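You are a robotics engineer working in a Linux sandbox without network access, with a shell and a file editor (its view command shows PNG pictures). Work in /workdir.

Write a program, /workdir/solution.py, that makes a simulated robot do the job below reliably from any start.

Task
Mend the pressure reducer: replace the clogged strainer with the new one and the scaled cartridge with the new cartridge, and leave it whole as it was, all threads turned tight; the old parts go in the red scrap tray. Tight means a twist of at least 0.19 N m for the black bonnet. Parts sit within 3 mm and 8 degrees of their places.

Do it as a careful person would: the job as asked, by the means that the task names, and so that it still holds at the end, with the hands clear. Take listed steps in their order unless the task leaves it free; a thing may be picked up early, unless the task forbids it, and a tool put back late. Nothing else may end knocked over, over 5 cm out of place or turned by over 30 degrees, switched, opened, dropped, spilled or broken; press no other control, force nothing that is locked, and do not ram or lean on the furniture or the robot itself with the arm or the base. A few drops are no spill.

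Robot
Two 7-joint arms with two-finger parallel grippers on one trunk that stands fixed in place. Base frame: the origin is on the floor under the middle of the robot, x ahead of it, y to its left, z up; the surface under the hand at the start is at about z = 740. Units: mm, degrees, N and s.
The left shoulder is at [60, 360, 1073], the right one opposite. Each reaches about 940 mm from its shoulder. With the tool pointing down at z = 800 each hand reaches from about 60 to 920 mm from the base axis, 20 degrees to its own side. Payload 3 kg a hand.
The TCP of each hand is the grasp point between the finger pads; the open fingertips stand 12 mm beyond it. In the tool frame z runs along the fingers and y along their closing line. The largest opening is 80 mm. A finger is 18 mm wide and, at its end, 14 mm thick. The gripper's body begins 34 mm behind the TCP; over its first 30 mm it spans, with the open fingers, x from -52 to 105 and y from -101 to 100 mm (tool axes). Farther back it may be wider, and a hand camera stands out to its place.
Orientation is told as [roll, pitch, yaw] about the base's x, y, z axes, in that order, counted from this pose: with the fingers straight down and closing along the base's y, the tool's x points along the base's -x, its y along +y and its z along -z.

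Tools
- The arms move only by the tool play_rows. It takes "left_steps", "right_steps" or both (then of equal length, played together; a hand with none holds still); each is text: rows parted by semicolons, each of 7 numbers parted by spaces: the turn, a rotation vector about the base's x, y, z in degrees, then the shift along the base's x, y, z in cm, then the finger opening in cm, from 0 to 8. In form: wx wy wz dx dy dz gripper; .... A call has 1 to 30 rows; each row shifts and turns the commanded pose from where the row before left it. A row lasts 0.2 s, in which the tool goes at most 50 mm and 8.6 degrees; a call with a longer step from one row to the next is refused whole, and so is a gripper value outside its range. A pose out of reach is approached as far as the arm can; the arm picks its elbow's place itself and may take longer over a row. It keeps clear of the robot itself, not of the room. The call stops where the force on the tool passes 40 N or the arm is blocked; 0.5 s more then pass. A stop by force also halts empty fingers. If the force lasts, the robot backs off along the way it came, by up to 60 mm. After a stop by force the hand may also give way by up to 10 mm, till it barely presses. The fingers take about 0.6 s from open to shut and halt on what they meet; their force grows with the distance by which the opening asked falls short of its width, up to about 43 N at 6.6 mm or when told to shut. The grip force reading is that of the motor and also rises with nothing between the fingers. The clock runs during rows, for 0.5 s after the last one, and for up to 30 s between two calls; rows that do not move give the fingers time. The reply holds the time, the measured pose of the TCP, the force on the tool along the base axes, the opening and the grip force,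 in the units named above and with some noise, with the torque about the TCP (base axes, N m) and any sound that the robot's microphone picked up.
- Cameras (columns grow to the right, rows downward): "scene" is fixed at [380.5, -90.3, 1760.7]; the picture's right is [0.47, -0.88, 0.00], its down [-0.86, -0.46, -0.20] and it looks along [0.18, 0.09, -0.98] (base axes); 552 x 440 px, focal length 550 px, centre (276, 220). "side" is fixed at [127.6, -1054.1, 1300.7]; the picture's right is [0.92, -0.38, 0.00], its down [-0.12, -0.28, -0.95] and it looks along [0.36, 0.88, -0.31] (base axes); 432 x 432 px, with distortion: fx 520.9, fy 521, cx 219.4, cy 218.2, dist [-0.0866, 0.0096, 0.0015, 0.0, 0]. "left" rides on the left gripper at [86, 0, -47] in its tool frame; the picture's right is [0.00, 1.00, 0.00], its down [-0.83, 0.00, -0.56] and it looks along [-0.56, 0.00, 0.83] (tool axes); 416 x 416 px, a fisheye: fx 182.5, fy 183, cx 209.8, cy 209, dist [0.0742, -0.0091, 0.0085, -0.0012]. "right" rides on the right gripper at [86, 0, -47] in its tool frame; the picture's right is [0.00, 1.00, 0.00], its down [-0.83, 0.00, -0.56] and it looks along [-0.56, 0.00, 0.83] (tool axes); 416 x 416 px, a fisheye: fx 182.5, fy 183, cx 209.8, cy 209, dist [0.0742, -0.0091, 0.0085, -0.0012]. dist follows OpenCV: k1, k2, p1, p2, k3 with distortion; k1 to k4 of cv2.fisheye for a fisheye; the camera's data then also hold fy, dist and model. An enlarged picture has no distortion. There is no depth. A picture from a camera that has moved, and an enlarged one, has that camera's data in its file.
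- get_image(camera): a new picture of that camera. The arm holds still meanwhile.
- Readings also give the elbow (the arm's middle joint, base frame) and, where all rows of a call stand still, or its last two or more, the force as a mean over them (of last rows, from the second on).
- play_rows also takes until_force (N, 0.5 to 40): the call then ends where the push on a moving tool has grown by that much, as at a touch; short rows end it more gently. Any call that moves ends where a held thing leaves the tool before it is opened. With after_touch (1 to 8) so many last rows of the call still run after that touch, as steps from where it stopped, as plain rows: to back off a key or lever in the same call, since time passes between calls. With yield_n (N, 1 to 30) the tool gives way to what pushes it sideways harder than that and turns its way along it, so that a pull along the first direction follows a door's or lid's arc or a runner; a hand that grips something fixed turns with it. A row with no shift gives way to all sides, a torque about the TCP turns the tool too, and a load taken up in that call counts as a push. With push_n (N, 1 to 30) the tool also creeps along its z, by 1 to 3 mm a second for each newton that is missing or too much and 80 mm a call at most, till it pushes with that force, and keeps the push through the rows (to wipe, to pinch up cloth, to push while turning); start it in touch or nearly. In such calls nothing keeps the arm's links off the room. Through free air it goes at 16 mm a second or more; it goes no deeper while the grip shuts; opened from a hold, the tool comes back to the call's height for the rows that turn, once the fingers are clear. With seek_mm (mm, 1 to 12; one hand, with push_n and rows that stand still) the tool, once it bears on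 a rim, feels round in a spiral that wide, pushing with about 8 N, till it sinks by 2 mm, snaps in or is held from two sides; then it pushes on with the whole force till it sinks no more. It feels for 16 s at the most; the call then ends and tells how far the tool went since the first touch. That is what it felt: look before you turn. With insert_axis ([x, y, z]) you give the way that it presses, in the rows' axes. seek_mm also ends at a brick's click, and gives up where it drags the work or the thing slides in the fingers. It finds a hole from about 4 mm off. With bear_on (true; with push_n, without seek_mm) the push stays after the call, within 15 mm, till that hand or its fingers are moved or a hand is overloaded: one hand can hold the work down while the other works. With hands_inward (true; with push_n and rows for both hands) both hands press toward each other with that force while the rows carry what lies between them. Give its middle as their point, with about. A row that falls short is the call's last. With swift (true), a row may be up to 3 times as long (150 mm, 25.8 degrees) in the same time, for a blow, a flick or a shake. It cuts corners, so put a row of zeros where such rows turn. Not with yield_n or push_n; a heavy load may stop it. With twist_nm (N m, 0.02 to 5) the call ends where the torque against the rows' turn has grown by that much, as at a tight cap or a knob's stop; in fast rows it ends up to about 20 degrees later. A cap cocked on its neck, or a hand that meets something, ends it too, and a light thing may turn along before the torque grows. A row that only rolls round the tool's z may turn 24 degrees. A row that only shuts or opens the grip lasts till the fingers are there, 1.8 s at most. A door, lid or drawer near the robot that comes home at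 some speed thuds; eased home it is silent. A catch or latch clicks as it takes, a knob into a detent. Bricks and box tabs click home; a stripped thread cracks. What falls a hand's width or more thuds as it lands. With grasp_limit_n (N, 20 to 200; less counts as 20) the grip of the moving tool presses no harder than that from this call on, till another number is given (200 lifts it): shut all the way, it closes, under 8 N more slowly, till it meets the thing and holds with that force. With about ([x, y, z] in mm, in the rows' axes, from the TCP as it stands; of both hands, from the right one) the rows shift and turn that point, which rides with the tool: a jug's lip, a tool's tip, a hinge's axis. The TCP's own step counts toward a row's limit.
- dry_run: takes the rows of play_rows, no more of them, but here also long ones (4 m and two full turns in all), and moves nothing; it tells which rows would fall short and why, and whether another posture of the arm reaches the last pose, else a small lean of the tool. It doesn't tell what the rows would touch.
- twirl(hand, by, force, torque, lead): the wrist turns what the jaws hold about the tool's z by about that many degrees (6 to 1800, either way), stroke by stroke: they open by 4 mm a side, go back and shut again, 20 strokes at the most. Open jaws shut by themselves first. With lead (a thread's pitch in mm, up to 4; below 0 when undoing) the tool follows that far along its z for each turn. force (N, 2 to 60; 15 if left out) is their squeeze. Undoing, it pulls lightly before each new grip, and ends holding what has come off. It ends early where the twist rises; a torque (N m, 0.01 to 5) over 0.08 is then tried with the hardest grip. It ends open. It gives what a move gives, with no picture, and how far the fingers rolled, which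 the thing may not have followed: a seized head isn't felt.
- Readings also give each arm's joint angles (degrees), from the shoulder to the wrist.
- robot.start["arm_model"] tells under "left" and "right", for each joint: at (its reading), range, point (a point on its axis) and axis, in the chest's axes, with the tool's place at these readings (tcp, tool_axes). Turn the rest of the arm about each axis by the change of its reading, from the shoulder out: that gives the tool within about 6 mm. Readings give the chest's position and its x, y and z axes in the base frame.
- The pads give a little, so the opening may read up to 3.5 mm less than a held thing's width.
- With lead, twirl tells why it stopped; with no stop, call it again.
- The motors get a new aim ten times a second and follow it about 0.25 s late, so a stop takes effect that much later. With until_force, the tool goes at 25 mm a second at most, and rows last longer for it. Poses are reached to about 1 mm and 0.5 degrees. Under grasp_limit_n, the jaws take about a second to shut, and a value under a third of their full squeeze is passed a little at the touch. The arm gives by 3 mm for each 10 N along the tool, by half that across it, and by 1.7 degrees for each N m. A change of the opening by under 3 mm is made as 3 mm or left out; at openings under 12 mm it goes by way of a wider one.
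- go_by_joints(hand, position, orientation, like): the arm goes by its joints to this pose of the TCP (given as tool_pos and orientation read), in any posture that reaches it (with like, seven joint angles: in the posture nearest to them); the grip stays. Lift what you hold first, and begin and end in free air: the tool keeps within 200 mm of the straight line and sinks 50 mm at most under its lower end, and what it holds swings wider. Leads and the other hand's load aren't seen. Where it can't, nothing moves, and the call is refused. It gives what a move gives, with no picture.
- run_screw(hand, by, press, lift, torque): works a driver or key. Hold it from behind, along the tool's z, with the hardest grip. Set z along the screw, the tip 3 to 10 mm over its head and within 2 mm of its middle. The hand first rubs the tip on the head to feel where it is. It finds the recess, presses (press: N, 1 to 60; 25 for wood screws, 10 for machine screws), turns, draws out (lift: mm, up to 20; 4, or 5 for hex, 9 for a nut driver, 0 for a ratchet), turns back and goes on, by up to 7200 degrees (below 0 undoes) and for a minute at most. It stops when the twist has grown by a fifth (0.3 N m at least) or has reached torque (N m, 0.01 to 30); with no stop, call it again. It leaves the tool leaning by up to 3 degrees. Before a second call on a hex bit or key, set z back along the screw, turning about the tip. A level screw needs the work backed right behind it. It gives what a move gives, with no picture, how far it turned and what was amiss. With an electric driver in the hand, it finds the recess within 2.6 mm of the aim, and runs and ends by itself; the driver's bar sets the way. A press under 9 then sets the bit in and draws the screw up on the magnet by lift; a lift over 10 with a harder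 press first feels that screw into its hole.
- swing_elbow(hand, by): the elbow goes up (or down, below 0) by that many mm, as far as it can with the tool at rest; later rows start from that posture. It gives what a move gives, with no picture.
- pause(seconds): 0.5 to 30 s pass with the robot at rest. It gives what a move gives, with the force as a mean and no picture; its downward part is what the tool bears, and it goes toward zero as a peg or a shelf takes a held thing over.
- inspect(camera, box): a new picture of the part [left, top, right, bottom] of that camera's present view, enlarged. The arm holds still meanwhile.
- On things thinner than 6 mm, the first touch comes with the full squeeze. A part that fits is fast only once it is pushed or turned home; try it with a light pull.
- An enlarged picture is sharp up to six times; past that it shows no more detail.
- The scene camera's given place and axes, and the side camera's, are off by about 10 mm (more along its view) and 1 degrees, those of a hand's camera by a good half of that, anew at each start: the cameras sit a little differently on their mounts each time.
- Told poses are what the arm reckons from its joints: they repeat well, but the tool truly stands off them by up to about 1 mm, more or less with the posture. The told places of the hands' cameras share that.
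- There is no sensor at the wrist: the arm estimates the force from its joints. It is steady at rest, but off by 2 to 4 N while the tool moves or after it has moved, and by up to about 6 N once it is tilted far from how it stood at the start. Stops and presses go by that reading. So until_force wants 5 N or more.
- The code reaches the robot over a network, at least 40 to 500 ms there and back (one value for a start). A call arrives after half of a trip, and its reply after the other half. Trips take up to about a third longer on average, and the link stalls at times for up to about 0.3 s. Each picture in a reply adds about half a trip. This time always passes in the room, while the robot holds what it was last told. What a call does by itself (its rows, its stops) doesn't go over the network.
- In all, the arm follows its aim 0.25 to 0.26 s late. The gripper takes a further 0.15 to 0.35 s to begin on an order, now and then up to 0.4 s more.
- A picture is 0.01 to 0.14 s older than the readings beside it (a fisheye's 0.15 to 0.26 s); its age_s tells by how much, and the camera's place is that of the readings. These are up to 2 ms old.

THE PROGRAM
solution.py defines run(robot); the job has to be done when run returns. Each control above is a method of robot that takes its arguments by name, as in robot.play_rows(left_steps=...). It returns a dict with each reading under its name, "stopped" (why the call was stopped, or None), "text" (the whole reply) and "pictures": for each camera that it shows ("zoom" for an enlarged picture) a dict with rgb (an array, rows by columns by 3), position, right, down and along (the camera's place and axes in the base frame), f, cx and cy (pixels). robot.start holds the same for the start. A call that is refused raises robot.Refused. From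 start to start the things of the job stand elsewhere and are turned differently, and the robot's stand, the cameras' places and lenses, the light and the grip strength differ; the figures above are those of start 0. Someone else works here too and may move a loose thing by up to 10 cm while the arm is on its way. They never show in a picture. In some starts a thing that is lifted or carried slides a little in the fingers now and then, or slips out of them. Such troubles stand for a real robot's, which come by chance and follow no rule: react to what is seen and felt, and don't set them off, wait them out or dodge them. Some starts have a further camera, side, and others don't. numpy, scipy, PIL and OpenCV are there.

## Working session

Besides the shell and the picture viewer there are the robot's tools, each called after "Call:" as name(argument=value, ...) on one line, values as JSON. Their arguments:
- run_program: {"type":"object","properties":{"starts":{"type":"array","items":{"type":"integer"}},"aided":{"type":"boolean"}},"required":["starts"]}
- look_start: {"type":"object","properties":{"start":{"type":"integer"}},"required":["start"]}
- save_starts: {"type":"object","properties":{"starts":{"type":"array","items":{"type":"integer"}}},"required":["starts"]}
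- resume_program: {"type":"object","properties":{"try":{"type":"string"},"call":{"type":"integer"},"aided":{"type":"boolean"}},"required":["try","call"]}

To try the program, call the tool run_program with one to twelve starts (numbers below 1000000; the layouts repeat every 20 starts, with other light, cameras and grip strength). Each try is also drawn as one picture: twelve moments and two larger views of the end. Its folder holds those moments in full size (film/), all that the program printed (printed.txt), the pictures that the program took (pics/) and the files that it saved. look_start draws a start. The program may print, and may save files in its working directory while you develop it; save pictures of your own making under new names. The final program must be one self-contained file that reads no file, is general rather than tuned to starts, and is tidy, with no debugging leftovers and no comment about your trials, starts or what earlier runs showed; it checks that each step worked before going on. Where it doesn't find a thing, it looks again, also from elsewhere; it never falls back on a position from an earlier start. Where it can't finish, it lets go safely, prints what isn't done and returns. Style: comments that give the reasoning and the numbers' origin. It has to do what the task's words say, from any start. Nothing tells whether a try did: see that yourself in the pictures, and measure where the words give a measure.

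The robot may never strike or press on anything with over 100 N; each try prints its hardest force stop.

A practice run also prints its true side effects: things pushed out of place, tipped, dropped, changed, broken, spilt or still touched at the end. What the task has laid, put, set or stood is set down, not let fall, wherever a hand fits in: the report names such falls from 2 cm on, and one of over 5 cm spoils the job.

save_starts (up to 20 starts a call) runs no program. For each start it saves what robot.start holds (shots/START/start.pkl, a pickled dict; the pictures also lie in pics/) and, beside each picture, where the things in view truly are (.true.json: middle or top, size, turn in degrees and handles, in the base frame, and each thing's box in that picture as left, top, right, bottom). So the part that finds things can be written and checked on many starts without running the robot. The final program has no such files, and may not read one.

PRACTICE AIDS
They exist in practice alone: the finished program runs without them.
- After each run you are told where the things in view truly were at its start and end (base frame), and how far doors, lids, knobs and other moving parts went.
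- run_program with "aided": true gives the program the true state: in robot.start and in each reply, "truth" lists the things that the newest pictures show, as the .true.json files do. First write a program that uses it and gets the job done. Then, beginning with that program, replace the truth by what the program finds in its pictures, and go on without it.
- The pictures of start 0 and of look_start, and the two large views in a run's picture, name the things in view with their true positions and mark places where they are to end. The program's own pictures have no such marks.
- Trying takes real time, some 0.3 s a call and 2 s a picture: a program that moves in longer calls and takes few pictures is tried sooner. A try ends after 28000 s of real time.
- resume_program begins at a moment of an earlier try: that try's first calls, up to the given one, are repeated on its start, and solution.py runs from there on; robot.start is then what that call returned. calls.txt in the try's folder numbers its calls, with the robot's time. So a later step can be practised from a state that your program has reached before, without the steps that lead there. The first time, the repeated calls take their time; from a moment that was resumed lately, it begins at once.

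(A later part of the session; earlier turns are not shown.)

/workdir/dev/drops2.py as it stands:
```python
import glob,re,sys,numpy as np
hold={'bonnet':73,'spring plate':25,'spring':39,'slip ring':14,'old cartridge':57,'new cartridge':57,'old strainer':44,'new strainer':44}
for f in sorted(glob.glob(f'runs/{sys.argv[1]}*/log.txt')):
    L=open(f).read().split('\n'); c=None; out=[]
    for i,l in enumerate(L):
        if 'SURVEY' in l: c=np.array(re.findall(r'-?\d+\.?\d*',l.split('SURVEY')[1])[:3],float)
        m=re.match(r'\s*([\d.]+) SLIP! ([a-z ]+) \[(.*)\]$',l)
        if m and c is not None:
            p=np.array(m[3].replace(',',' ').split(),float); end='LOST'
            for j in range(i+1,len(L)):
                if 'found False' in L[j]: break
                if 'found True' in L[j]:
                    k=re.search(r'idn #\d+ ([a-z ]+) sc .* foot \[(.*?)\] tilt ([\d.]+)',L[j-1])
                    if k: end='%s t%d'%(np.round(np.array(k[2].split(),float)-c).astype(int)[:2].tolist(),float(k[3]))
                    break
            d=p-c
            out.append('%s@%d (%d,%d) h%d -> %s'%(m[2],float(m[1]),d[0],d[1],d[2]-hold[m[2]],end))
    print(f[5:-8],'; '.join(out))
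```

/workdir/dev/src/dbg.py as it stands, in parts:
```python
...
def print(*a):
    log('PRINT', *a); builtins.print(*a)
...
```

Call:
run_program(starts=[3006,3002,3003,3004,3008,3009], aided=true)

```text
start 3006: the program ran to its end; ended at 1879 s after 1022 calls; force stops 0; side effects: none; picture: runs/053_start3006/film.png
truly, at the start (base frame, mm): new strainer middle [457.0, -44.0, 759.0], turned 60.0 degrees; new cartridge middle [646.0, -158.0, 769.0], turned -4.0 degrees; black bonnet middle [585.0, 15.0, 857.0], turned -90.0 degrees; scrap top [534.0, 195.0, 744.0], turned -101.0 degrees; red-handled ball valve middle [554.0, 399.0, 765.0], turned -84.0 degrees; long cut tube middle [642.0, 310.0, 754.0], turned 0.0 degrees; bright copper tee middle [497.0, 336.0, 749.0], turned 175.0 degrees; long cut tube middle [690.0, 310.0, 754.0], turned 0.0 degrees; bright end cap middle [502.0, 445.0, 747.0], turned 90.0 degrees; red scrap tray middle [534.0, 195.0, 754.0], turned -101.0 degrees; long cut tube middle [738.0, 310.0, 754.0], turned 0.0 degrees; bright copper elbow middle [568.0, 506.0, 749.0], turned 155.0 degrees; bright end cap middle [494.0, 500.0, 747.0], turned 90.0 degrees; bright end cap middle [500.0, 555.0, 747.0], turned 90.0 degrees
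truly, at the end (base frame, mm): new strainer middle [585.0, 16.0, 803.0], turned 61.0 degrees; new cartridge middle [585.0, 16.0, 818.0], turned -1.0 degrees; yellow slip ring middle [584.0, 16.0, 833.0], turned 15.0 degrees; red valve spring middle [584.0, 16.0, 852.0], turned -130.0 degrees; brass spring plate middle [585.0, 16.0, 876.0], turned 95.0 degrees; black bonnet middle [585.0, 15.0, 857.0], turned -30.0 degrees; clogged strainer middle [559.0, 190.0, 763.0], turned -77.0 degrees; scaled cartridge middle [509.0, 198.0, 773.0], turned -102.0 degrees; scrap top [534.0, 195.0, 744.0], turned -101.0 degrees; red scrap tray middle [534.0, 195.0, 754.0], turned -101.0 degrees; long cut tube middle [642.0, 310.0, 754.0], turned 0.0 degrees; bright copper tee middle [497.0, 336.0, 749.0], turned 175.0 degrees; long cut tube middle [690.0, 310.0, 754.0], turned 0.0 degrees; red-handled ball valve middle [554.0, 399.0, 765.0], turned -84.0 degrees; long cut tube middle [738.0, 310.0, 754.0], turned 0.0 degrees; bright end cap middle [502.0, 445.0, 747.0], turned 90.0 degrees
Trouble: the held thing left the tool
Trouble: the bonnet had to be pushed into the open
Trouble: the bonnet had to be pushed into the open
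Trouble: the held thing left the tool
Trouble: the spring plate had to be pushed into the open
Trouble: the held thing left the tool
Trouble: it needs another grasp
Trouble: the spring plate had to be pushed into the open
Trouble: stopped in row 7 (right hand): the held thing left the tool
Trouble: the held thing left the tool
Trouble: stopped in row 5 (right hand): the held thing left the tool
Trouble: the spring had to be pushed into the open
Trouble: stopped in row 14 (right hand): the held thing left the tool
The bonnet sinks no more and bears a twist of 0.59 N m.
Done.

start 3002: the program ran to its end; ended at 1260 s after 848 calls; force stops 0; side effects: none; picture: runs/053_start3002/film.png
truly, at the start (base frame, mm): new strainer middle [450.0, -10.0, 759.0], turned 8.0 degrees; new cartridge middle [617.0, -148.0, 769.0], turned 52.0 degrees; black bonnet middle [535.0, -35.0, 857.0], turned -90.0 degrees; scrap top [464.0, 152.0, 744.0], turned -99.0 degrees; pressure reducer leaflet middle [828.0, -24.0, 873.0], turned -96.0 degrees; long cut tube middle [640.0, 260.0, 754.0], turned 0.0 degrees; long cut tube middle [592.0, 260.0, 754.0], turned 0.0 degrees; long cut tube middle [688.0, 260.0, 754.0], turned 0.0 degrees; red-handled ball valve middle [504.0, 349.0, 765.0], turned -84.0 degrees
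truly, at the end (base frame, mm): new strainer middle [535.0, -35.0, 803.0], turned 9.0 degrees; new cartridge middle [534.0, -35.0, 818.0], turned 52.0 degrees; black bonnet middle [535.0, -35.0, 857.0], turned 93.0 degrees; clogged strainer middle [489.0, 150.0, 763.0], turned -90.0 degrees; scaled cartridge middle [443.0, 156.0, 773.0], turned -40.0 degrees; scrap top [464.0, 152.0, 744.0], turned -99.0 degrees; red scrap tray middle [464.0, 152.0, 754.0], turned -99.0 degrees; long cut tube middle [592.0, 260.0, 754.0], turned 0.0 degrees; bright copper tee middle [447.0, 286.0, 749.0], turned 175.0 degrees; red-handled ball valve middle [504.0, 349.0, 765.0], turned -84.0 degrees; long cut tube middle [640.0, 260.0, 754.0], turned 0.0 degrees; long cut tube middle [688.0, 260.0, 754.0], turned 0.0 degrees; bright end cap middle [452.0, 395.0, 747.0], turned 90.0 degrees; blue-handled ball valve middle [484.0, 562.0, 765.0], turned -98.0 degrees; bright end cap middle [444.0, 450.0, 747.0], turned 90.0 degrees; bright end cap middle [450.0, 505.0, 747.0], turned 90.0 degrees
Trouble: the held thing left the tool
Trouble: the held thing left the tool
Trouble: the held thing left the tool
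Trouble: the held thing left the tool
The bonnet sinks no more and bears a twist of 0.50 N m.
Done.

start 3003: the program ran to its end; ended at 1341 s after 929 calls; force stops 0; side effects: none; picture: runs/053_start3003/film.png
truly, at the start (base frame, mm): new strainer middle [568.0, -181.0, 759.0], turned 88.0 degrees; new cartridge middle [695.0, -132.0, 769.0], turned 8.0 degrees; black bonnet middle [535.0, -35.0, 857.0], turned -90.0 degrees; scrap top [487.0, 174.0, 744.0], turned -54.0 degrees; long cut tube middle [592.0, 260.0, 754.0], turned 0.0 degrees; long cut tube middle [640.0, 260.0, 754.0], turned 0.0 degrees; red scrap tray middle [487.0, 174.0, 754.0], turned -54.0 degrees; red-handled ball valve middle [504.0, 349.0, 765.0], turned -84.0 degrees; long cut tube middle [688.0, 260.0, 754.0], turned 0.0 degrees; bright copper tee middle [447.0, 286.0, 749.0], turned 175.0 degrees; bright end cap middle [452.0, 395.0, 747.0], turned 90.0 degrees; bright copper elbow middle [518.0, 456.0, 749.0], turned 155.0 degrees
truly, at the end (base frame, mm): new strainer middle [535.0, -35.0, 803.0], turned 88.0 degrees; new cartridge middle [535.0, -34.0, 818.0], turned -46.0 degrees; black bonnet middle [535.0, -35.0, 857.0], turned 95.0 degrees; clogged strainer middle [466.0, 160.0, 763.0], turned -75.0 degrees; scaled cartridge middle [505.0, 189.0, 773.0], turned -90.0 degrees; scrap top [487.0, 174.0, 744.0], turned -54.0 degrees; red scrap tray middle [487.0, 174.0, 754.0], turned -54.0 degrees; bright copper tee middle [447.0, 286.0, 749.0], turned 175.0 degrees; long cut tube middle [592.0, 260.0, 754.0], turned 0.0 degrees; red-handled ball valve middle [504.0, 349.0, 765.0], turned -84.0 degrees; long cut tube middle [640.0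, 260.0, 754.0], turned 0.0 degrees; bright end cap middle [452.0, 395.0, 747.0], turned 90.0 degrees; long cut tube middle [688.0, 260.0, 754.0], turned 0.0 degrees; blue-handled ball valve middle [484.0, 562.0, 765.0], turned -98.0 degrees; bright end cap middle [444.0, 450.0, 747.0], turned 90.0 degrees; bright end cap middle [450.0, 505.0, 747.0], turned 90.0 degrees
Trouble: the held thing left the tool
Trouble: the held thing left the tool
Trouble: the held thing left the tool
Trouble: the held thing left the tool
Trouble: stopped in row 8 (right hand): the held thing left the tool
Trouble: stopped in row 9 (right hand): the held thing left the tool
Trouble: the arm fell short
Trouble: the arm fell short
The bonnet sinks no more and bears a twist of 0.48 N m.
Done.

start 3004: the program ran to its end; ended at 1008 s after 633 calls; force stops 0; side effects: none; picture: runs/053_start3004/film.png
truly, at the start (base frame, mm): new strainer middle [457.0, -12.0, 759.0], turned -73.0 degrees; new cartridge middle [439.0, -93.0, 769.0], turned 178.0 degrees; black bonnet middle [535.0, 15.0, 857.0], turned -90.0 degrees; scrap top [667.0, 31.0, 744.0], turned 124.0 degrees; long cut tube middle [592.0, 310.0, 754.0], turned 0.0 degrees; red-handled ball valve middle [504.0, 399.0, 765.0], turned -84.0 degrees; long cut tube middle [640.0, 310.0, 754.0], turned 0.0 degrees; long cut tube middle [688.0, 310.0, 754.0], turned 0.0 degrees; bright copper tee middle [447.0, 336.0, 749.0], turned 175.0 degrees; bright end cap middle [452.0, 445.0, 747.0], turned 90.0 degrees; bright copper elbow middle [517.0, 506.0, 749.0], turned 155.0 degrees; bright end cap middle [444.0, 500.0, 747.0], turned 90.0 degrees; blue soldering case middle [745.0, -470.0, 759.0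], turned -90.0 degrees; bright end cap middle [450.0, 555.0, 747.0], turned 90.0 degrees; red scrap tray middle [667.0, 31.0, 754.0], turned 124.0 degrees
truly, at the end (base frame, mm): new strainer middle [535.0, 16.0, 803.0], turned -72.0 degrees; new cartridge middle [536.0, 16.0, 818.0], turned 178.0 degrees; yellow slip ring middle [536.0, 16.0, 833.0], turned -61.0 degrees; red valve spring middle [536.0, 15.0, 852.0], turned -135.0 degrees; brass spring plate middle [536.0, 15.0, 876.0], turned 105.0 degrees; black bonnet middle [535.0, 15.0, 857.0], turned 94.0 degrees; clogged strainer middle [646.0, 17.0, 763.0], turned -74.0 degrees; scaled cartridge middle [686.0, 43.0, 773.0], turned -90.0 degrees; scrap top [667.0, 31.0, 744.0], turned 124.0 degrees; red scrap tray middle [667.0, 31.0, 754.0], turned 124.0 degrees; pressure reducer leaflet middle [866.0, 19.0, 873.0], turned -90.0 degrees; bright end cap middle [444.0, 500.0, 747.0], turned 90.0 degrees; bright end cap middle [452.0, 445.0, 747.0], turned 90.0 degrees; red-handled ball valve middle [504.0, 399.0, 765.0], turned -84.0 degrees; long cut tube middle [640.0, 310.0, 754.0], turned 0.0 degrees; bright end cap middle [450.0, 555.0, 747.0], turned 90.0 degrees
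Trouble: the held thing left the tool
Trouble: the held thing left the tool
Trouble: the held thing left the tool
Trouble: the held thing left the tool
The bonnet sinks no more and bears a twist of 0.55 N m.
Done.

start 3008: the program ran to its end; ended at 997 s after 645 calls; force stops 0; side effects: none; picture: runs/053_start3008/film.png
truly, at the start (base frame, mm): new strainer middle [425.0, -87.0, 759.0], turned -178.0 degrees; new cartridge middle [549.0, -234.0, 769.0], turned 153.0 degrees; black bonnet middle [535.0, -85.0, 857.0], turned -90.0 degrees; scrap top [491.0, 93.0, 744.0], turned -86.0 degrees; long cut tube middle [640.0, 210.0, 754.0], turned 0.0 degrees; long cut tube middle [592.0, 210.0, 754.0], turned 0.0 degrees; long cut tube middle [688.0, 210.0, 754.0], turned 0.0 degrees; red-handled ball valve middle [504.0, 299.0, 765.0], turned -84.0 degrees; red scrap tray middle [491.0, 93.0, 754.0], turned -86.0 degrees; bright copper tee middle [447.0, 236.0, 749.0], turned 175.0 degrees
truly, at the end (base frame, mm): new strainer middle [535.0, -85.0, 803.0], turned -178.0 degrees; new cartridge middle [536.0, -86.0, 818.0], turned 153.0 degrees; black bonnet middle [535.0, -85.0, 857.0], turned -71.0 degrees; clogged strainer middle [524.0, 94.0, 761.0], turned 86.0 degrees; scaled cartridge middle [468.0, 93.0, 773.0], turned -90.0 degrees; scrap top [491.0, 93.0, 744.0], turned -86.0 degrees; red scrap tray middle [491.0, 93.0, 754.0], turned -86.0 degrees; long cut tube middle [592.0, 210.0, 754.0], turned 0.0 degrees; long cut tube middle [640.0, 210.0, 754.0], turned 0.0 degrees; bright copper tee middle [447.0, 236.0, 749.0], turned 175.0 degrees; red-handled ball valve middle [504.0, 299.0, 765.0], turned -84.0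 degrees; long cut tube middle [688.0, 210.0, 754.0], turned 0.0 degrees; bright end cap middle [452.0, 345.0, 747.0], turned 90.0 degrees; pressure reducer leaflet middle [809.0, -82.0, 873.0], turned -107.0 degrees; blue-handled ball valve middle [484.0, 512.0, 765.0], turned -98.0 degrees; bright end cap middle [450.0, 455.0, 747.0], turned 90.0 degrees
Trouble: the held thing left the tool
Trouble: the held thing left the tool
Trouble: the held thing left the tool
Trouble: the held thing left the tool
The bonnet sinks no more and bears a twist of 0.44 N m.
Done.

start 3009: the program ran to its end; ended at 1685 s after 1034 calls; force stops 0; side effects: none; picture: runs/053_start3009/film.png
truly, at the start (base frame, mm): new strainer middle [586.0, 120.0, 759.0], turned -27.0 degrees; new cartridge middle [369.0, -102.0, 769.0], turned 83.0 degrees; black bonnet middle [485.0, 65.0, 857.0], turned -90.0 degrees; scrap top [482.0, 239.0, 744.0], turned -97.0 degrees; red scrap tray middle [482.0, 239.0, 754.0], turned -97.0 degrees; long cut tube middle [542.0, 360.0, 754.0], turned 0.0 degrees; red-handled ball valve middle [454.0, 449.0, 765.0], turned -84.0 degrees; long cut tube middle [590.0, 360.0, 754.0], turned 0.0 degrees; bright copper tee middle [397.0, 386.0, 749.0], turned 175.0 degrees; long cut tube middle [638.0, 360.0, 754.0], turned 0.0 degrees
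truly, at the end (base frame, mm): new strainer middle [485.0, 65.0, 803.0], turned -21.0 degrees; new cartridge middle [485.0, 65.0, 818.0], turned 83.0 degrees; yellow slip ring middle [485.0, 66.0, 833.0], turned -90.0 degrees; red valve spring middle [485.0, 66.0, 852.0], turned -73.0 degrees; brass spring plate middle [485.0, 65.0, 876.0], turned -135.0 degrees; black bonnet middle [485.0, 65.0, 857.0], turned -27.0 degrees; clogged strainer middle [506.0, 236.0, 763.0], turned -63.0 degrees; scaled cartridge middle [457.0, 242.0, 773.0], turned -93.0 degrees; scrap top [482.0, 239.0, 744.0], turned -97.0 degrees; red scrap tray middle [482.0, 239.0, 754.0], turned -97.0 degrees; long cut tube middle [542.0, 360.0, 754.0], turned 0.0 degrees; long cut tube middle [590.0, 360.0, 754.0], turned 0.0 degrees; long cut tube middle [638.0, 360.0, 754.0], turned 0.0 degrees; bright copper tee middle [397.0, 386.0, 749.0], turned 175.0 degrees; red-handled ball valve middle [454.0, 449.0, 765.0], turned -84.0 degrees; pressure reducer leaflet middle [759.0, 46.0, 873.0], turned -95.0 degrees
Trouble: the held thing left the tool
Trouble: the bonnet had to be pushed into the open
Trouble: the bonnet had to be pushed into the open
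Trouble: the held thing left the tool
Trouble: the held thing left the tool
Trouble: the held thing left the tool
Trouble: stopped in row 8 (right hand): the held thing left the tool
Trouble: the spring plate had to be pushed into the open
Trouble: the spring plate had to be pushed into the open
Trouble: the spring plate had to be pushed into the open
Trouble: the spring plate had to be pushed into the open
Trouble: stopped in row 4 (right hand): the held thing left the tool
Trouble: stopped in row 8 (right hand): the held thing left the tool
Trouble: stopped in row 7 (right hand): the held thing left the tool
The bonnet sinks no more and bears a twist of 0.61 N m.
Done.
```

```bash
cd /workdir && python dev/drops2.py 053; for s in 3002 3008; do echo == $s; grep -h " route " runs/053_start$s/log.txt | python -c "
import sys,re
for l in sys.stdin:
    l=re.sub(r'\[(.*?)\]',lambda m:'('+','.join(str(round(float(v))) for v in m[1].split())+')',l)
    l=re.sub(r'\s+',' ',l).replace('route ','')
    print(re.sub(r'edge \S+ ','',l)[:150])
" | head -24; done; grep -h "fell short" -B5 runs/053_start3003/log.txt | cut -c1-190
```

```text
053_start3002 spring plate@293 (80,15) h89 -> [81, 15] t0; spring@342 (23,-136) h50 -> [35, -123] t90; old cartridge@562 (80,111) h17 -> [82, 104] t77; new cartridge@645 (127,79) h34 -> [127, 79] t0
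053_start3003 bonnet@194 (79,0) h153 -> [79, 0] t0; spring plate@239 (79,-64) h113 -> [82, -43] t178; old cartridge@506 (79,0) h41 -> [80, 0] t0; old cartridge@579 (68,161) h18 -> [68, 161] t0
053_start3004 slip ring@331 (150,-120) h126 -> [150, -120] t178; old cartridge@368 (151,27) h60 -> [151, 27] t0; new cartridge@540 (-87,-30) h17 -> [-88, -30] t0; new cartridge@590 (70,123) h18 -> [69, 123] t0
053_start3006 bonnet@226 (0,0) h141 -> [0, 0] t0; spring plate@546 (106,-53) h89 -> [41, -35] t51; bonnet@663 (-80,-99) h57 -> [-80, -100] t0; new strainer@1129 (-12,-2) h93 -> [-11, -2] t0
053_start3008 bonnet@215 (79,0) h77 -> [80, 0] t0; old strainer@408 (35,28) h91 -> [48, 32] t80; old strainer@553 (51,165) h18 -> [51, 165] t0; old strainer@586 (10,172) h48 -> [8, 178] t80
053_start3009 bonnet@251 (67,-14) h164 -> [130, -14] t98; new strainer@610 (1,0) h92 -> [0, 0] t0; spring plate@762 (68,0) h148 -> [68, 0] t0; spring plate@815 (69,0) h140 -> [69, 1] t0
== 3002
 247.9 bonnet (0,0,157) (80,0,92) (96,-48,92) yaw 185.0 185.0 cpu 0.06 
 281.0 spring plate (0,0,149) (80,16,92) (112,16,92) (144,-16,93) (128,-160,42) yaw 185.0 -25.0 cpu 0.11 
 330.1 spring (0,0,130) (16,-128,90) (48,-160,90) (112,-160,57) (128,-160,57) yaw 5.0 -25.0 cpu 0.09 
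 398.3 new cartridge (82,-113,58) (112,-128,90) (128,-112,90) (144,0,79) (128,81,77) yaw 35.0 5.0 cpu 0.09 
 442.8 spring (49,-109,19) (64,-128,79) (-4,-161,36) yaw 48.59 -55.0 cpu 0.07 
 484.7 spring (-1,-165,16) (-97,-158,45) yaw -55.63 125.0 cpu 0.07 
 520.1 slip ring (0,0,102) (64,-112,90) (80,-144,32) yaw 125.0 125.0 cpu 0.05 
 552.5 old cartridge (0,0,105) (80,112,75) (32,192,75) (-92,189,107) yaw 125.0 125.0 cpu 0.08 
 639.9 new cartridge (128,80,56) (144,80,104) (144,0,121) (128,-112,104) (0,-144,75) (-48,-128,75) (-80,-112,75) (-64,-111,75) yaw 20.0 50.0 cpu 0.12 
 673.3 new cartridge (127,79,56) (144,80,104) (144,0,121) (128,-112,104) (0,-144,76) (-48,-128,76) (-80,-112,76) (-64,-112,76) yaw 20.0 50.0 cpu 0.12 
 724.9 old cartridge (89,69,22) (128,48,105) (128,16,114) (-80,-32,70) (-116,-40,40) yaw -79.27 170.0 cpu 0.1 
 778.5 old cartridge (-118,-40,21) (-80,-32,83) (128,16,93) (143,81,58) yaw 167.55 -40.0 cpu 0.09 
 831.8 old cartridge (144,80,58) (32,192,77) (-92,190,109) yaw -40.0 -40.0 cpu 0.06 
 841.5 old cartridge (-92,190,109) (-92,190,81) yaw -40.05 -40.0 cpu 0.03 
 862.9 old strainer (0,0,88) (80,64,62) (80,96,62) (32,176,62) (-47,185,94) yaw -40.0 -40.0 cpu 0.09 
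 882.0 old strainer (-47,185,94) (-47,185,68) yaw -40.0 -40.0 cpu 0.02 
 908.2 new strainer (-85,26,44) (-80,0,62) (0,0,135) yaw -40.0 -40.0 cpu 0.05 
 940.7 new cartridge (-64,-112,56) (-80,-112,75) (-48,-128,75) (0,-144,75) (0,0,157) yaw -25.0 -25.0 cpu 0.08 
 984.2 slip ring (80,-144,13) (64,-112,90) (0,0,138) yaw 125.0 125.0 cpu 0.06 
1018.3 spring (-94,-162,38) (64,-128,90) (64,-96,118) (0,0,164) yaw 125.0 125.0 cpu 0.09 
1061.8 spring plate (82,16,26) (0,1,176) yaw 50.0 50.0 cpu 0.04 
1090.2 bonnet (96,-47,73) (80,0,128) (0,0,237) yaw 20.0 20.0 cpu 0.06 
== 3008
 201.5 bonnet (0,0,157) (80,0,129) (95,-64,91) yaw 185.0 20.0 cpu 0.08 
 248.7 spring plate (0,0,150) (80,-64,91) (80,-144,43) yaw 5.0 5.0 cpu 0.07 
 285.1 spring (0,0,131) (80,-64,80) (80,-96,80) (64,-96,57) yaw 5.0 125.0 cpu 0.08 
 326.5 slip ring (0,0,103) (-80,-48,70) (-80,-112,31) yaw 125.0 20.0 cpu 0.06 
 362.1 old cartridge (0,0,106) (80,64,93) (64,192,93) (-66,178,107) yaw 20.0 20.0 cpu 0.08 
 379.0 old cartridge (-66,178,107) (-66,178,79) yaw 20.0 20.0 cpu 0.03 
 401.6 old strainer (0,0,88) (80,64,116) (80,80,90) (48,176,90) (-19,178,94) yaw 20.0 20.0 cpu 0.09 
 459.4 bonnet (80,0,73) (112,-16,130) (144,64,148) (112,144,144) (-96,80,91) yaw 50.0 50.0 cpu 0.13 
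 506.9 old strainer (76,58,23) (81,68,55) yaw 219.28 80.0 cpu 0.04 
 544.0 old strainer (80,64,44) (80,80,62) (48,176,62) (-19,179,94) yaw 65.0 20.0 cpu 0.07 
 580.2 old strainer (51,165,44) (-20,178,94) yaw 5.0 5.0 cpu 0.04 
 615.0 new strainer (-110,-2,44) (-80,0,90) (0,0,135) yaw 35.0 35.0 cpu 0.05 
 650.3 new cartridge (14,-149,56) (16,-144,75) (0,0,157) yaw 65.0 65.0 cpu 0.06 
 689.5 slip ring (-79,-112,13) (-48,-128,35) (0,-144,41) (0,0,138) yaw 50.0 50.0 cpu 0.07 
 729.6 spring (64,-96,39) (80,-80,57) (80,0,89) (0,0,164) yaw -10.0 -10.0 cpu 0.08 
 773.8 spring plate (80,-145,25) (80,0,114) (0,0,174) yaw -10.0 -10.0 cpu 0.07 
 809.8 bonnet (-96,79,73) (-80,-128,91) (32,-160,91) (80,-112,91) (80,0,129) (0,0,238) yaw -10.0 -10.0 cpu 0.14 
1062.4   release spring plate r [662.9  18.4 758. ] [ -0.1 -21.   95.2] 23.5
1066.1     fit #209 spring plate sc 0.58 foot [663.3  13.3 745.2] tilt 52.3 hd 96 shift [-0.2  1.  -0.2] err [ 0.4 -0.1 -0.1] 51
1066.1 PICK SPRING PLATE r [662.8  18.2 803.3] [  0.  -21.   95.1] 37.6
1066.1     chose [662.   25.2 756.5] [ 0. 40. 96.] cost 13.17 clear 4
1073.8     fit #211 spring plate sc 0.64 foot [663.1  14.6 744.7] tilt 51.9 hd 96 shift [-0.2  1.3 -0.5] err [ 0.2  1.2 -0.5] 51
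1077.1 PRINT Trouble: the arm fell short
1077.1 RECOVER NONE r [659.3  26.7 786. ] [-0.3 44.9 95.3] 37.6
1082.5 PICK SPRING PLATE r [659.1  26.8 816.1] [-0.2 45.  95.8] 57.5
1082.5      dry right hand would fall short: row 3 (row 3: the arm is stretched; short by 37.0 mm and 0.0 degrees; no clear posture reac
1082.5     chose [661.8  27.4 757.1] [ 0.  40.  95.6] cost 14.52 clear 4
1088.3     fit #213 spring plate sc 0.64 foot [663.3  14.6 744.6] tilt 52.0 hd 96 shift [ 0.2  0.  -0.1] err [ 0.4  1.2 -0.6] 51
1091.3 PRINT Trouble: the arm fell short
```

```bash
cd /workdir && for s in 3003 3006 3009; do echo == $s; grep SURVEY runs/053_start$s/log.txt | cut -c1-40; grep -h ">>.*left the tool" -B1 runs/053_start$s/log.txt | sed 's/  */ /g' | cut -c1-175; done
```

```text
== 3003
 108.4 SURVEY [535.1 -35.  740.7] mount 
 722.6 route new cartridge [160.4 -97.6 56.4] [144. -32. 75.4] [80. 0. 75.4] [ 0.3 0.2 157.6] yaw -25.0 -25.0 edge -152.0 cpu 0.08
 731.7 >> [614.7, -34.9, 899.2] [0.1, -0.4, -24.7] 0.0 [-0.2, 1.9, -1.0] ['stopped in row 8 (right hand): the held thing left the tool; the commanded pose is now the measured 
--
 973.9 route spring plate [179.5 47.5 25. ] [ 80. 0. 113.6] [ 0.1 0.7 174.8] yaw 5.0 5.0 edge -152.0 cpu 0.08
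 976.3 >> [715.1, 13.8, 855.5] [0.1, 0.0, 4.7] 0.0 [0.4, 1.5, -1.0] ['stopped in row 9 (right hand): the held thing left the tool; the commanded pose is now the measured one']
== 3006
 134.2 SURVEY [585.4  14.9 739.9] mount 
 948.6 route old cartridge [ 0.4 -0.3 105.8] [80. 0. 75.3] [80. 64. 75.3] [ 64. 112. 75.3] [ 48. 128. 75.3] [-75.5 183. 107.3] yaw 125.0 125.0 edge -156.0 cpu 0.1
 958.3 >> [665.8, 15.7, 821.9] [0.0, 0.4, 125.0] 0.0 [-1.8, 0.7, -0.7] ['stopped in row 7 (right hand): the held thing left the tool; the commanded pose is now the measured on
--
1376.4 route spring [127.3 -96.1 39.9] [80. 0. 89.3] [ 0.5 0.1 164.6] yaw 20.0 20.0 edge -156.0 cpu 0.05
1378.7 >> [712.8, -81.0, 825.3] [0.1, 0.0, 20.0] 0.0 [-1.4, 1.2, -0.3] ['stopped in row 5 (right hand): the held thing left the tool; the commanded pose is now the measured on
--
1636.4 route bonnet [-80.1 -99.8 73.5] [ -64. -144. 91.7] [ 96. -144. 91.7] [ 80. 0. 129.] [ 0.4 0.1 238.7] yaw -10.0 -10.0 edge -156.0 cpu 0.12
1651.0 >> [665.3, 15.6, 868.9] [-0.2, 0.0, -9.9] 0.0 [-1.5, 0.4, -0.6] ['stopped in row 14 (right hand): the held thing left the tool; the commanded pose is now the measured o
== 3009
 162.8 SURVEY [484.8  66.2 740.5] mount 
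 861.8 route spring plate [70.1 -0.5 25.9] [ 0.8 -1.2 175.6] yaw -40.0 -40.0 edge -152.0 cpu 0.03
 863.8 >> [554.7, 65.5, 847.6] [0.1, 14.8, -39.8] 0.0 [-1.9, 0.4, 1.0] ['stopped in row 8 (right hand): the held thing left the tool; the commanded pose is now the measured on
--
1201.5 route spring plate [ 48.6 -136.1 13.2] [ 1.1 -145.2 33.7] yaw -97.53 -55.0 edge -152.0 cpu 0.03
1205.1 >> [513.6, -73.7, 813.9] [0.4, 19.4, -79.7] 0.0 [-0.4, -1.2, 1.6] ['stopped in row 4 (right hand): the held thing left the tool; the commanded pose is now the measured 
--
1246.8 route spring plate [ 36.4 -238.3 15.3] [128. 96. 138.3] [-64. 96. 61.4] [-96. 112. 48.3] [-92.1 239.9 33.6] yaw -91.34 185.0 edge -152.0 cpu 0.12
1250.1 >> [521.1, -172.0, 842.8] [0.1, -15.0, -91.5] 0.0 [0.6, -1.8, -0.3] ['stopped in row 8 (right hand): the held thing left the tool; the commanded pose is now the measure
--
1383.4 route spring plate [ 112.1 -111.8 24.2] [ 80. 0. 113.1] [ -0.3 -0.3 173.6] yaw 20.0 20.0 edge -152.0 cpu 0.05
1391.2 >> [565.1, 66.1, 914.5] [0.1, 0.1, 20.0] 0.0 [-1.1, 0.5, 0.2] ['heard: thud', 'stopped in row 7 (right hand): the held thing left the tool; the commanded pose is now th
```

```bash
cd /workdir/dev && ls && cat build.sh && wc -l src/*.py && grep -n "def route" -A70 src/p2.py
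```

```text
a1.py
ab.png
ab.py
b1.py
b2.py
b3.py
ba.py
ba2.py
build.sh
c1.py
c2.py
c3.py
clean_031.py
clean_034.py
clean_036.py
clean_042.py
clean_049.py
col.py
colours.pkl
data.py
drops.py
drops2.py
e1.py
e10.py
e2.py
e3.py
e4.py
e5.py
e6.py
e7.py
e8.py
e9.py
ed.py
fa.py
g1.py
g2.py
g3.py
g4.py
g5.py
g6.py
hough.py
idn.py
lib0.py
m.png
m1.png
m2.png
m203.png
m231.png
maps.py
mb.png
models.py
mont.py
mounts.pkl
moves.py
out.pkl
p1_old.py
p1_v2.py
p1_v3.py
p1_v4.py
p1_v5.py
p1_v6.py
p1_v7.py
p2_old.py
p2_v2.py
p2_v3.py
p2_v4.py
p2_v5.py
p2_v6.py
p2_v7.py
p2_v8.py
p2_v9.py
s1.py
s2.py
s3.py
s4.py
s5.py
s6.py
s7.py
s8.py
sh2.py
show.py
sight.pkl
sol.py
springs.pkl
src
summ.py
t1.py
t10.py
t2.py
t3.py
t4.py
t5.py
t6.py
t7.py
t8.py
t9.py
vis.py
#!/bin/sh
cd /workdir/dev/src
if [ "$1" = clean ]; then cat p1.py p2.py > /workdir/solution.py; else cat p1.py p2.py dbg.py $1 > /workdir/solution.py; fi
cat p1.py p2.py > /workdir/dev/sol.py
python -m py_compile /workdir/solution.py && python -m pyflakes /workdir/dev/sol.py 2>/dev/null
   105 src/dbg.py
   645 src/p1.py
  1121 src/p2.py
    36 src/x1.py
    40 src/x2.py
    24 src/x3.py
    34 src/x4.py
    34 src/x5.py
    19 src/x6.py
    41 src/x7.py
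    37 src/x8.py
  2136 total
765:    def route(self, goal):
766-        """The corners of the way on which the held part, should it slip, is least likely to be lost.
767-
768-        On the bare mat it would mostly stay on its feet, the more so from low down. On anything else it
769-        would topple and roll away. In front of the valve that is towards the bench's edge, so the way
770-        counts fivefold there. A corner costs as much as 40 mm of the safest way.
771-        """
772-        arm, bench = self.arm, self.bench
773-        under = cv2.dilate(self.room().grown[..., 4], disc(int(self.in_hand.solid.radius // Room.CELL))) - bench.level
774-        stops = np.array([goal.pos, arm.aim, *(spot for spot, _ in bench.spots([arm]) if under[bench.cell(spot)] < 1)])
775-        legs = np.linspace(stops[:, None, :2], stops[:, :2], 40)
776-        heights = under[bench.cell(legs)]
777-        risks = (0.05 + heights.max(0) / 300 + (heights > 1)) * np.where(legs[..., 0] < bench.centre[0], 5, 1)
778-        costs = risks.mean(0) * np.linalg.norm(legs[-1] - legs[0], axis=-1) + 2
779-        _, onward = csgraph.dijkstra(costs, indices=0, return_predecessors=True)
780-        at, corners = 1, []
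781-        while at := onward[at]:
782-            corners.append(Pose(stops[at], goal.angles))
783-        levels = [self.headroom(*leg) for leg in itertools.pairwise([Pose(arm.aim, arm.aim_angles), *corners, goal])]
784-        points = [np.array([*corner.pos[:2], min(both)]) for corner, both in zip(corners, itertools.pairwise(levels))]
785-        return points if all(arm.reaches(point, goal.angles, max(levels)) for point in points) else []
786-
787-    # Handling
788-
789-    def hover(self, body, pos):
790-        """Over a grasp, with the fingertips 13 mm above the part and the camera far enough to see it whole."""
791-        return pos + UP * max(45, body.skin(61)[:, 2].max() + 25 - pos[2])
792-
793-    def grasp(self, name, without=None):
794-        """The best pose to take the part in, as things stand or with that other body gone."""
795-        body = self.things[name]
796-        return self.choose(grasps(name, body, self.arm.mirror), self.room_for(body, without), fingers_for(name))
797-
798-    def shove(self, name):
799-        """Moves the part with the shut fingers; it has to be found anew then. False if there is no way."""
800-        arm, body = self.arm, self.things[name]
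801-        arm.opening = 0
802-        ways = shoves(name, body, self.room_for(body), self.room(), self.bench.edge, arm.mirror)
803-        for pose, shift, press in itertools.islice(ways, 60):
804-            if arm.reaches(pose.pos, pose.angles, self.free_height()):
805-                self.travel(self.hover(body, pose.pos) if press else pose.pos, pose.angles)
806-                self.lose(name)
807-                if press and arm.go(pose.pos - 2 * UP, step=1.5, until_force=5):
808-                    arm.go(arm.pos - 2 * UP, step=1)   # some 6 N
809-                arm.go(arm.aim + shift, step=3, until_force=20)
810-                arm.go(arm.pos - 3 * unit(shift) + 3 * UP)
811-                return True
812-        return False
813-
814-    def plan_pick(self, name):
815-        """What to take, and how. If the hand has no room at the part, a loose one in the way goes first,
816-        or the part is pushed into the open. Where two pushes don't help, the nearest neighbour is cleared away."""
817-        pushes, self.pushes = self.pushes, 0
818-        if pose := self.grasp(name):
819-            return name, pose
820-        centre = self.things[name].centre
821-        near = sorted((math.dist(body.centre, centre), other) for other, body in self.loose().items() if other != name)
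822-        movable = [(other, pose) for away, other in near if away < SWEEP and (pose := self.grasp(other))]
823-        for other, pose in movable:
824-            if self.grasp(name, self.things[other]):
825-                return other, pose
826-        if (pushes < 2 or not movable) and self.shove(name):
827-            self.pushes = pushes + 1
828-            raise Trouble(f'the {name} had to be pushed into the open')
829-        if not movable:
830-            raise GiveUp(f'there is no room for the hand at the {name}')
831-        return movable[0]
832-
833-    def pick(self, name):
834-        """Takes the part, or one that is in its way, after a last look from right over it."""
835-        self.take_arm_for(self.things[name].centre)
```

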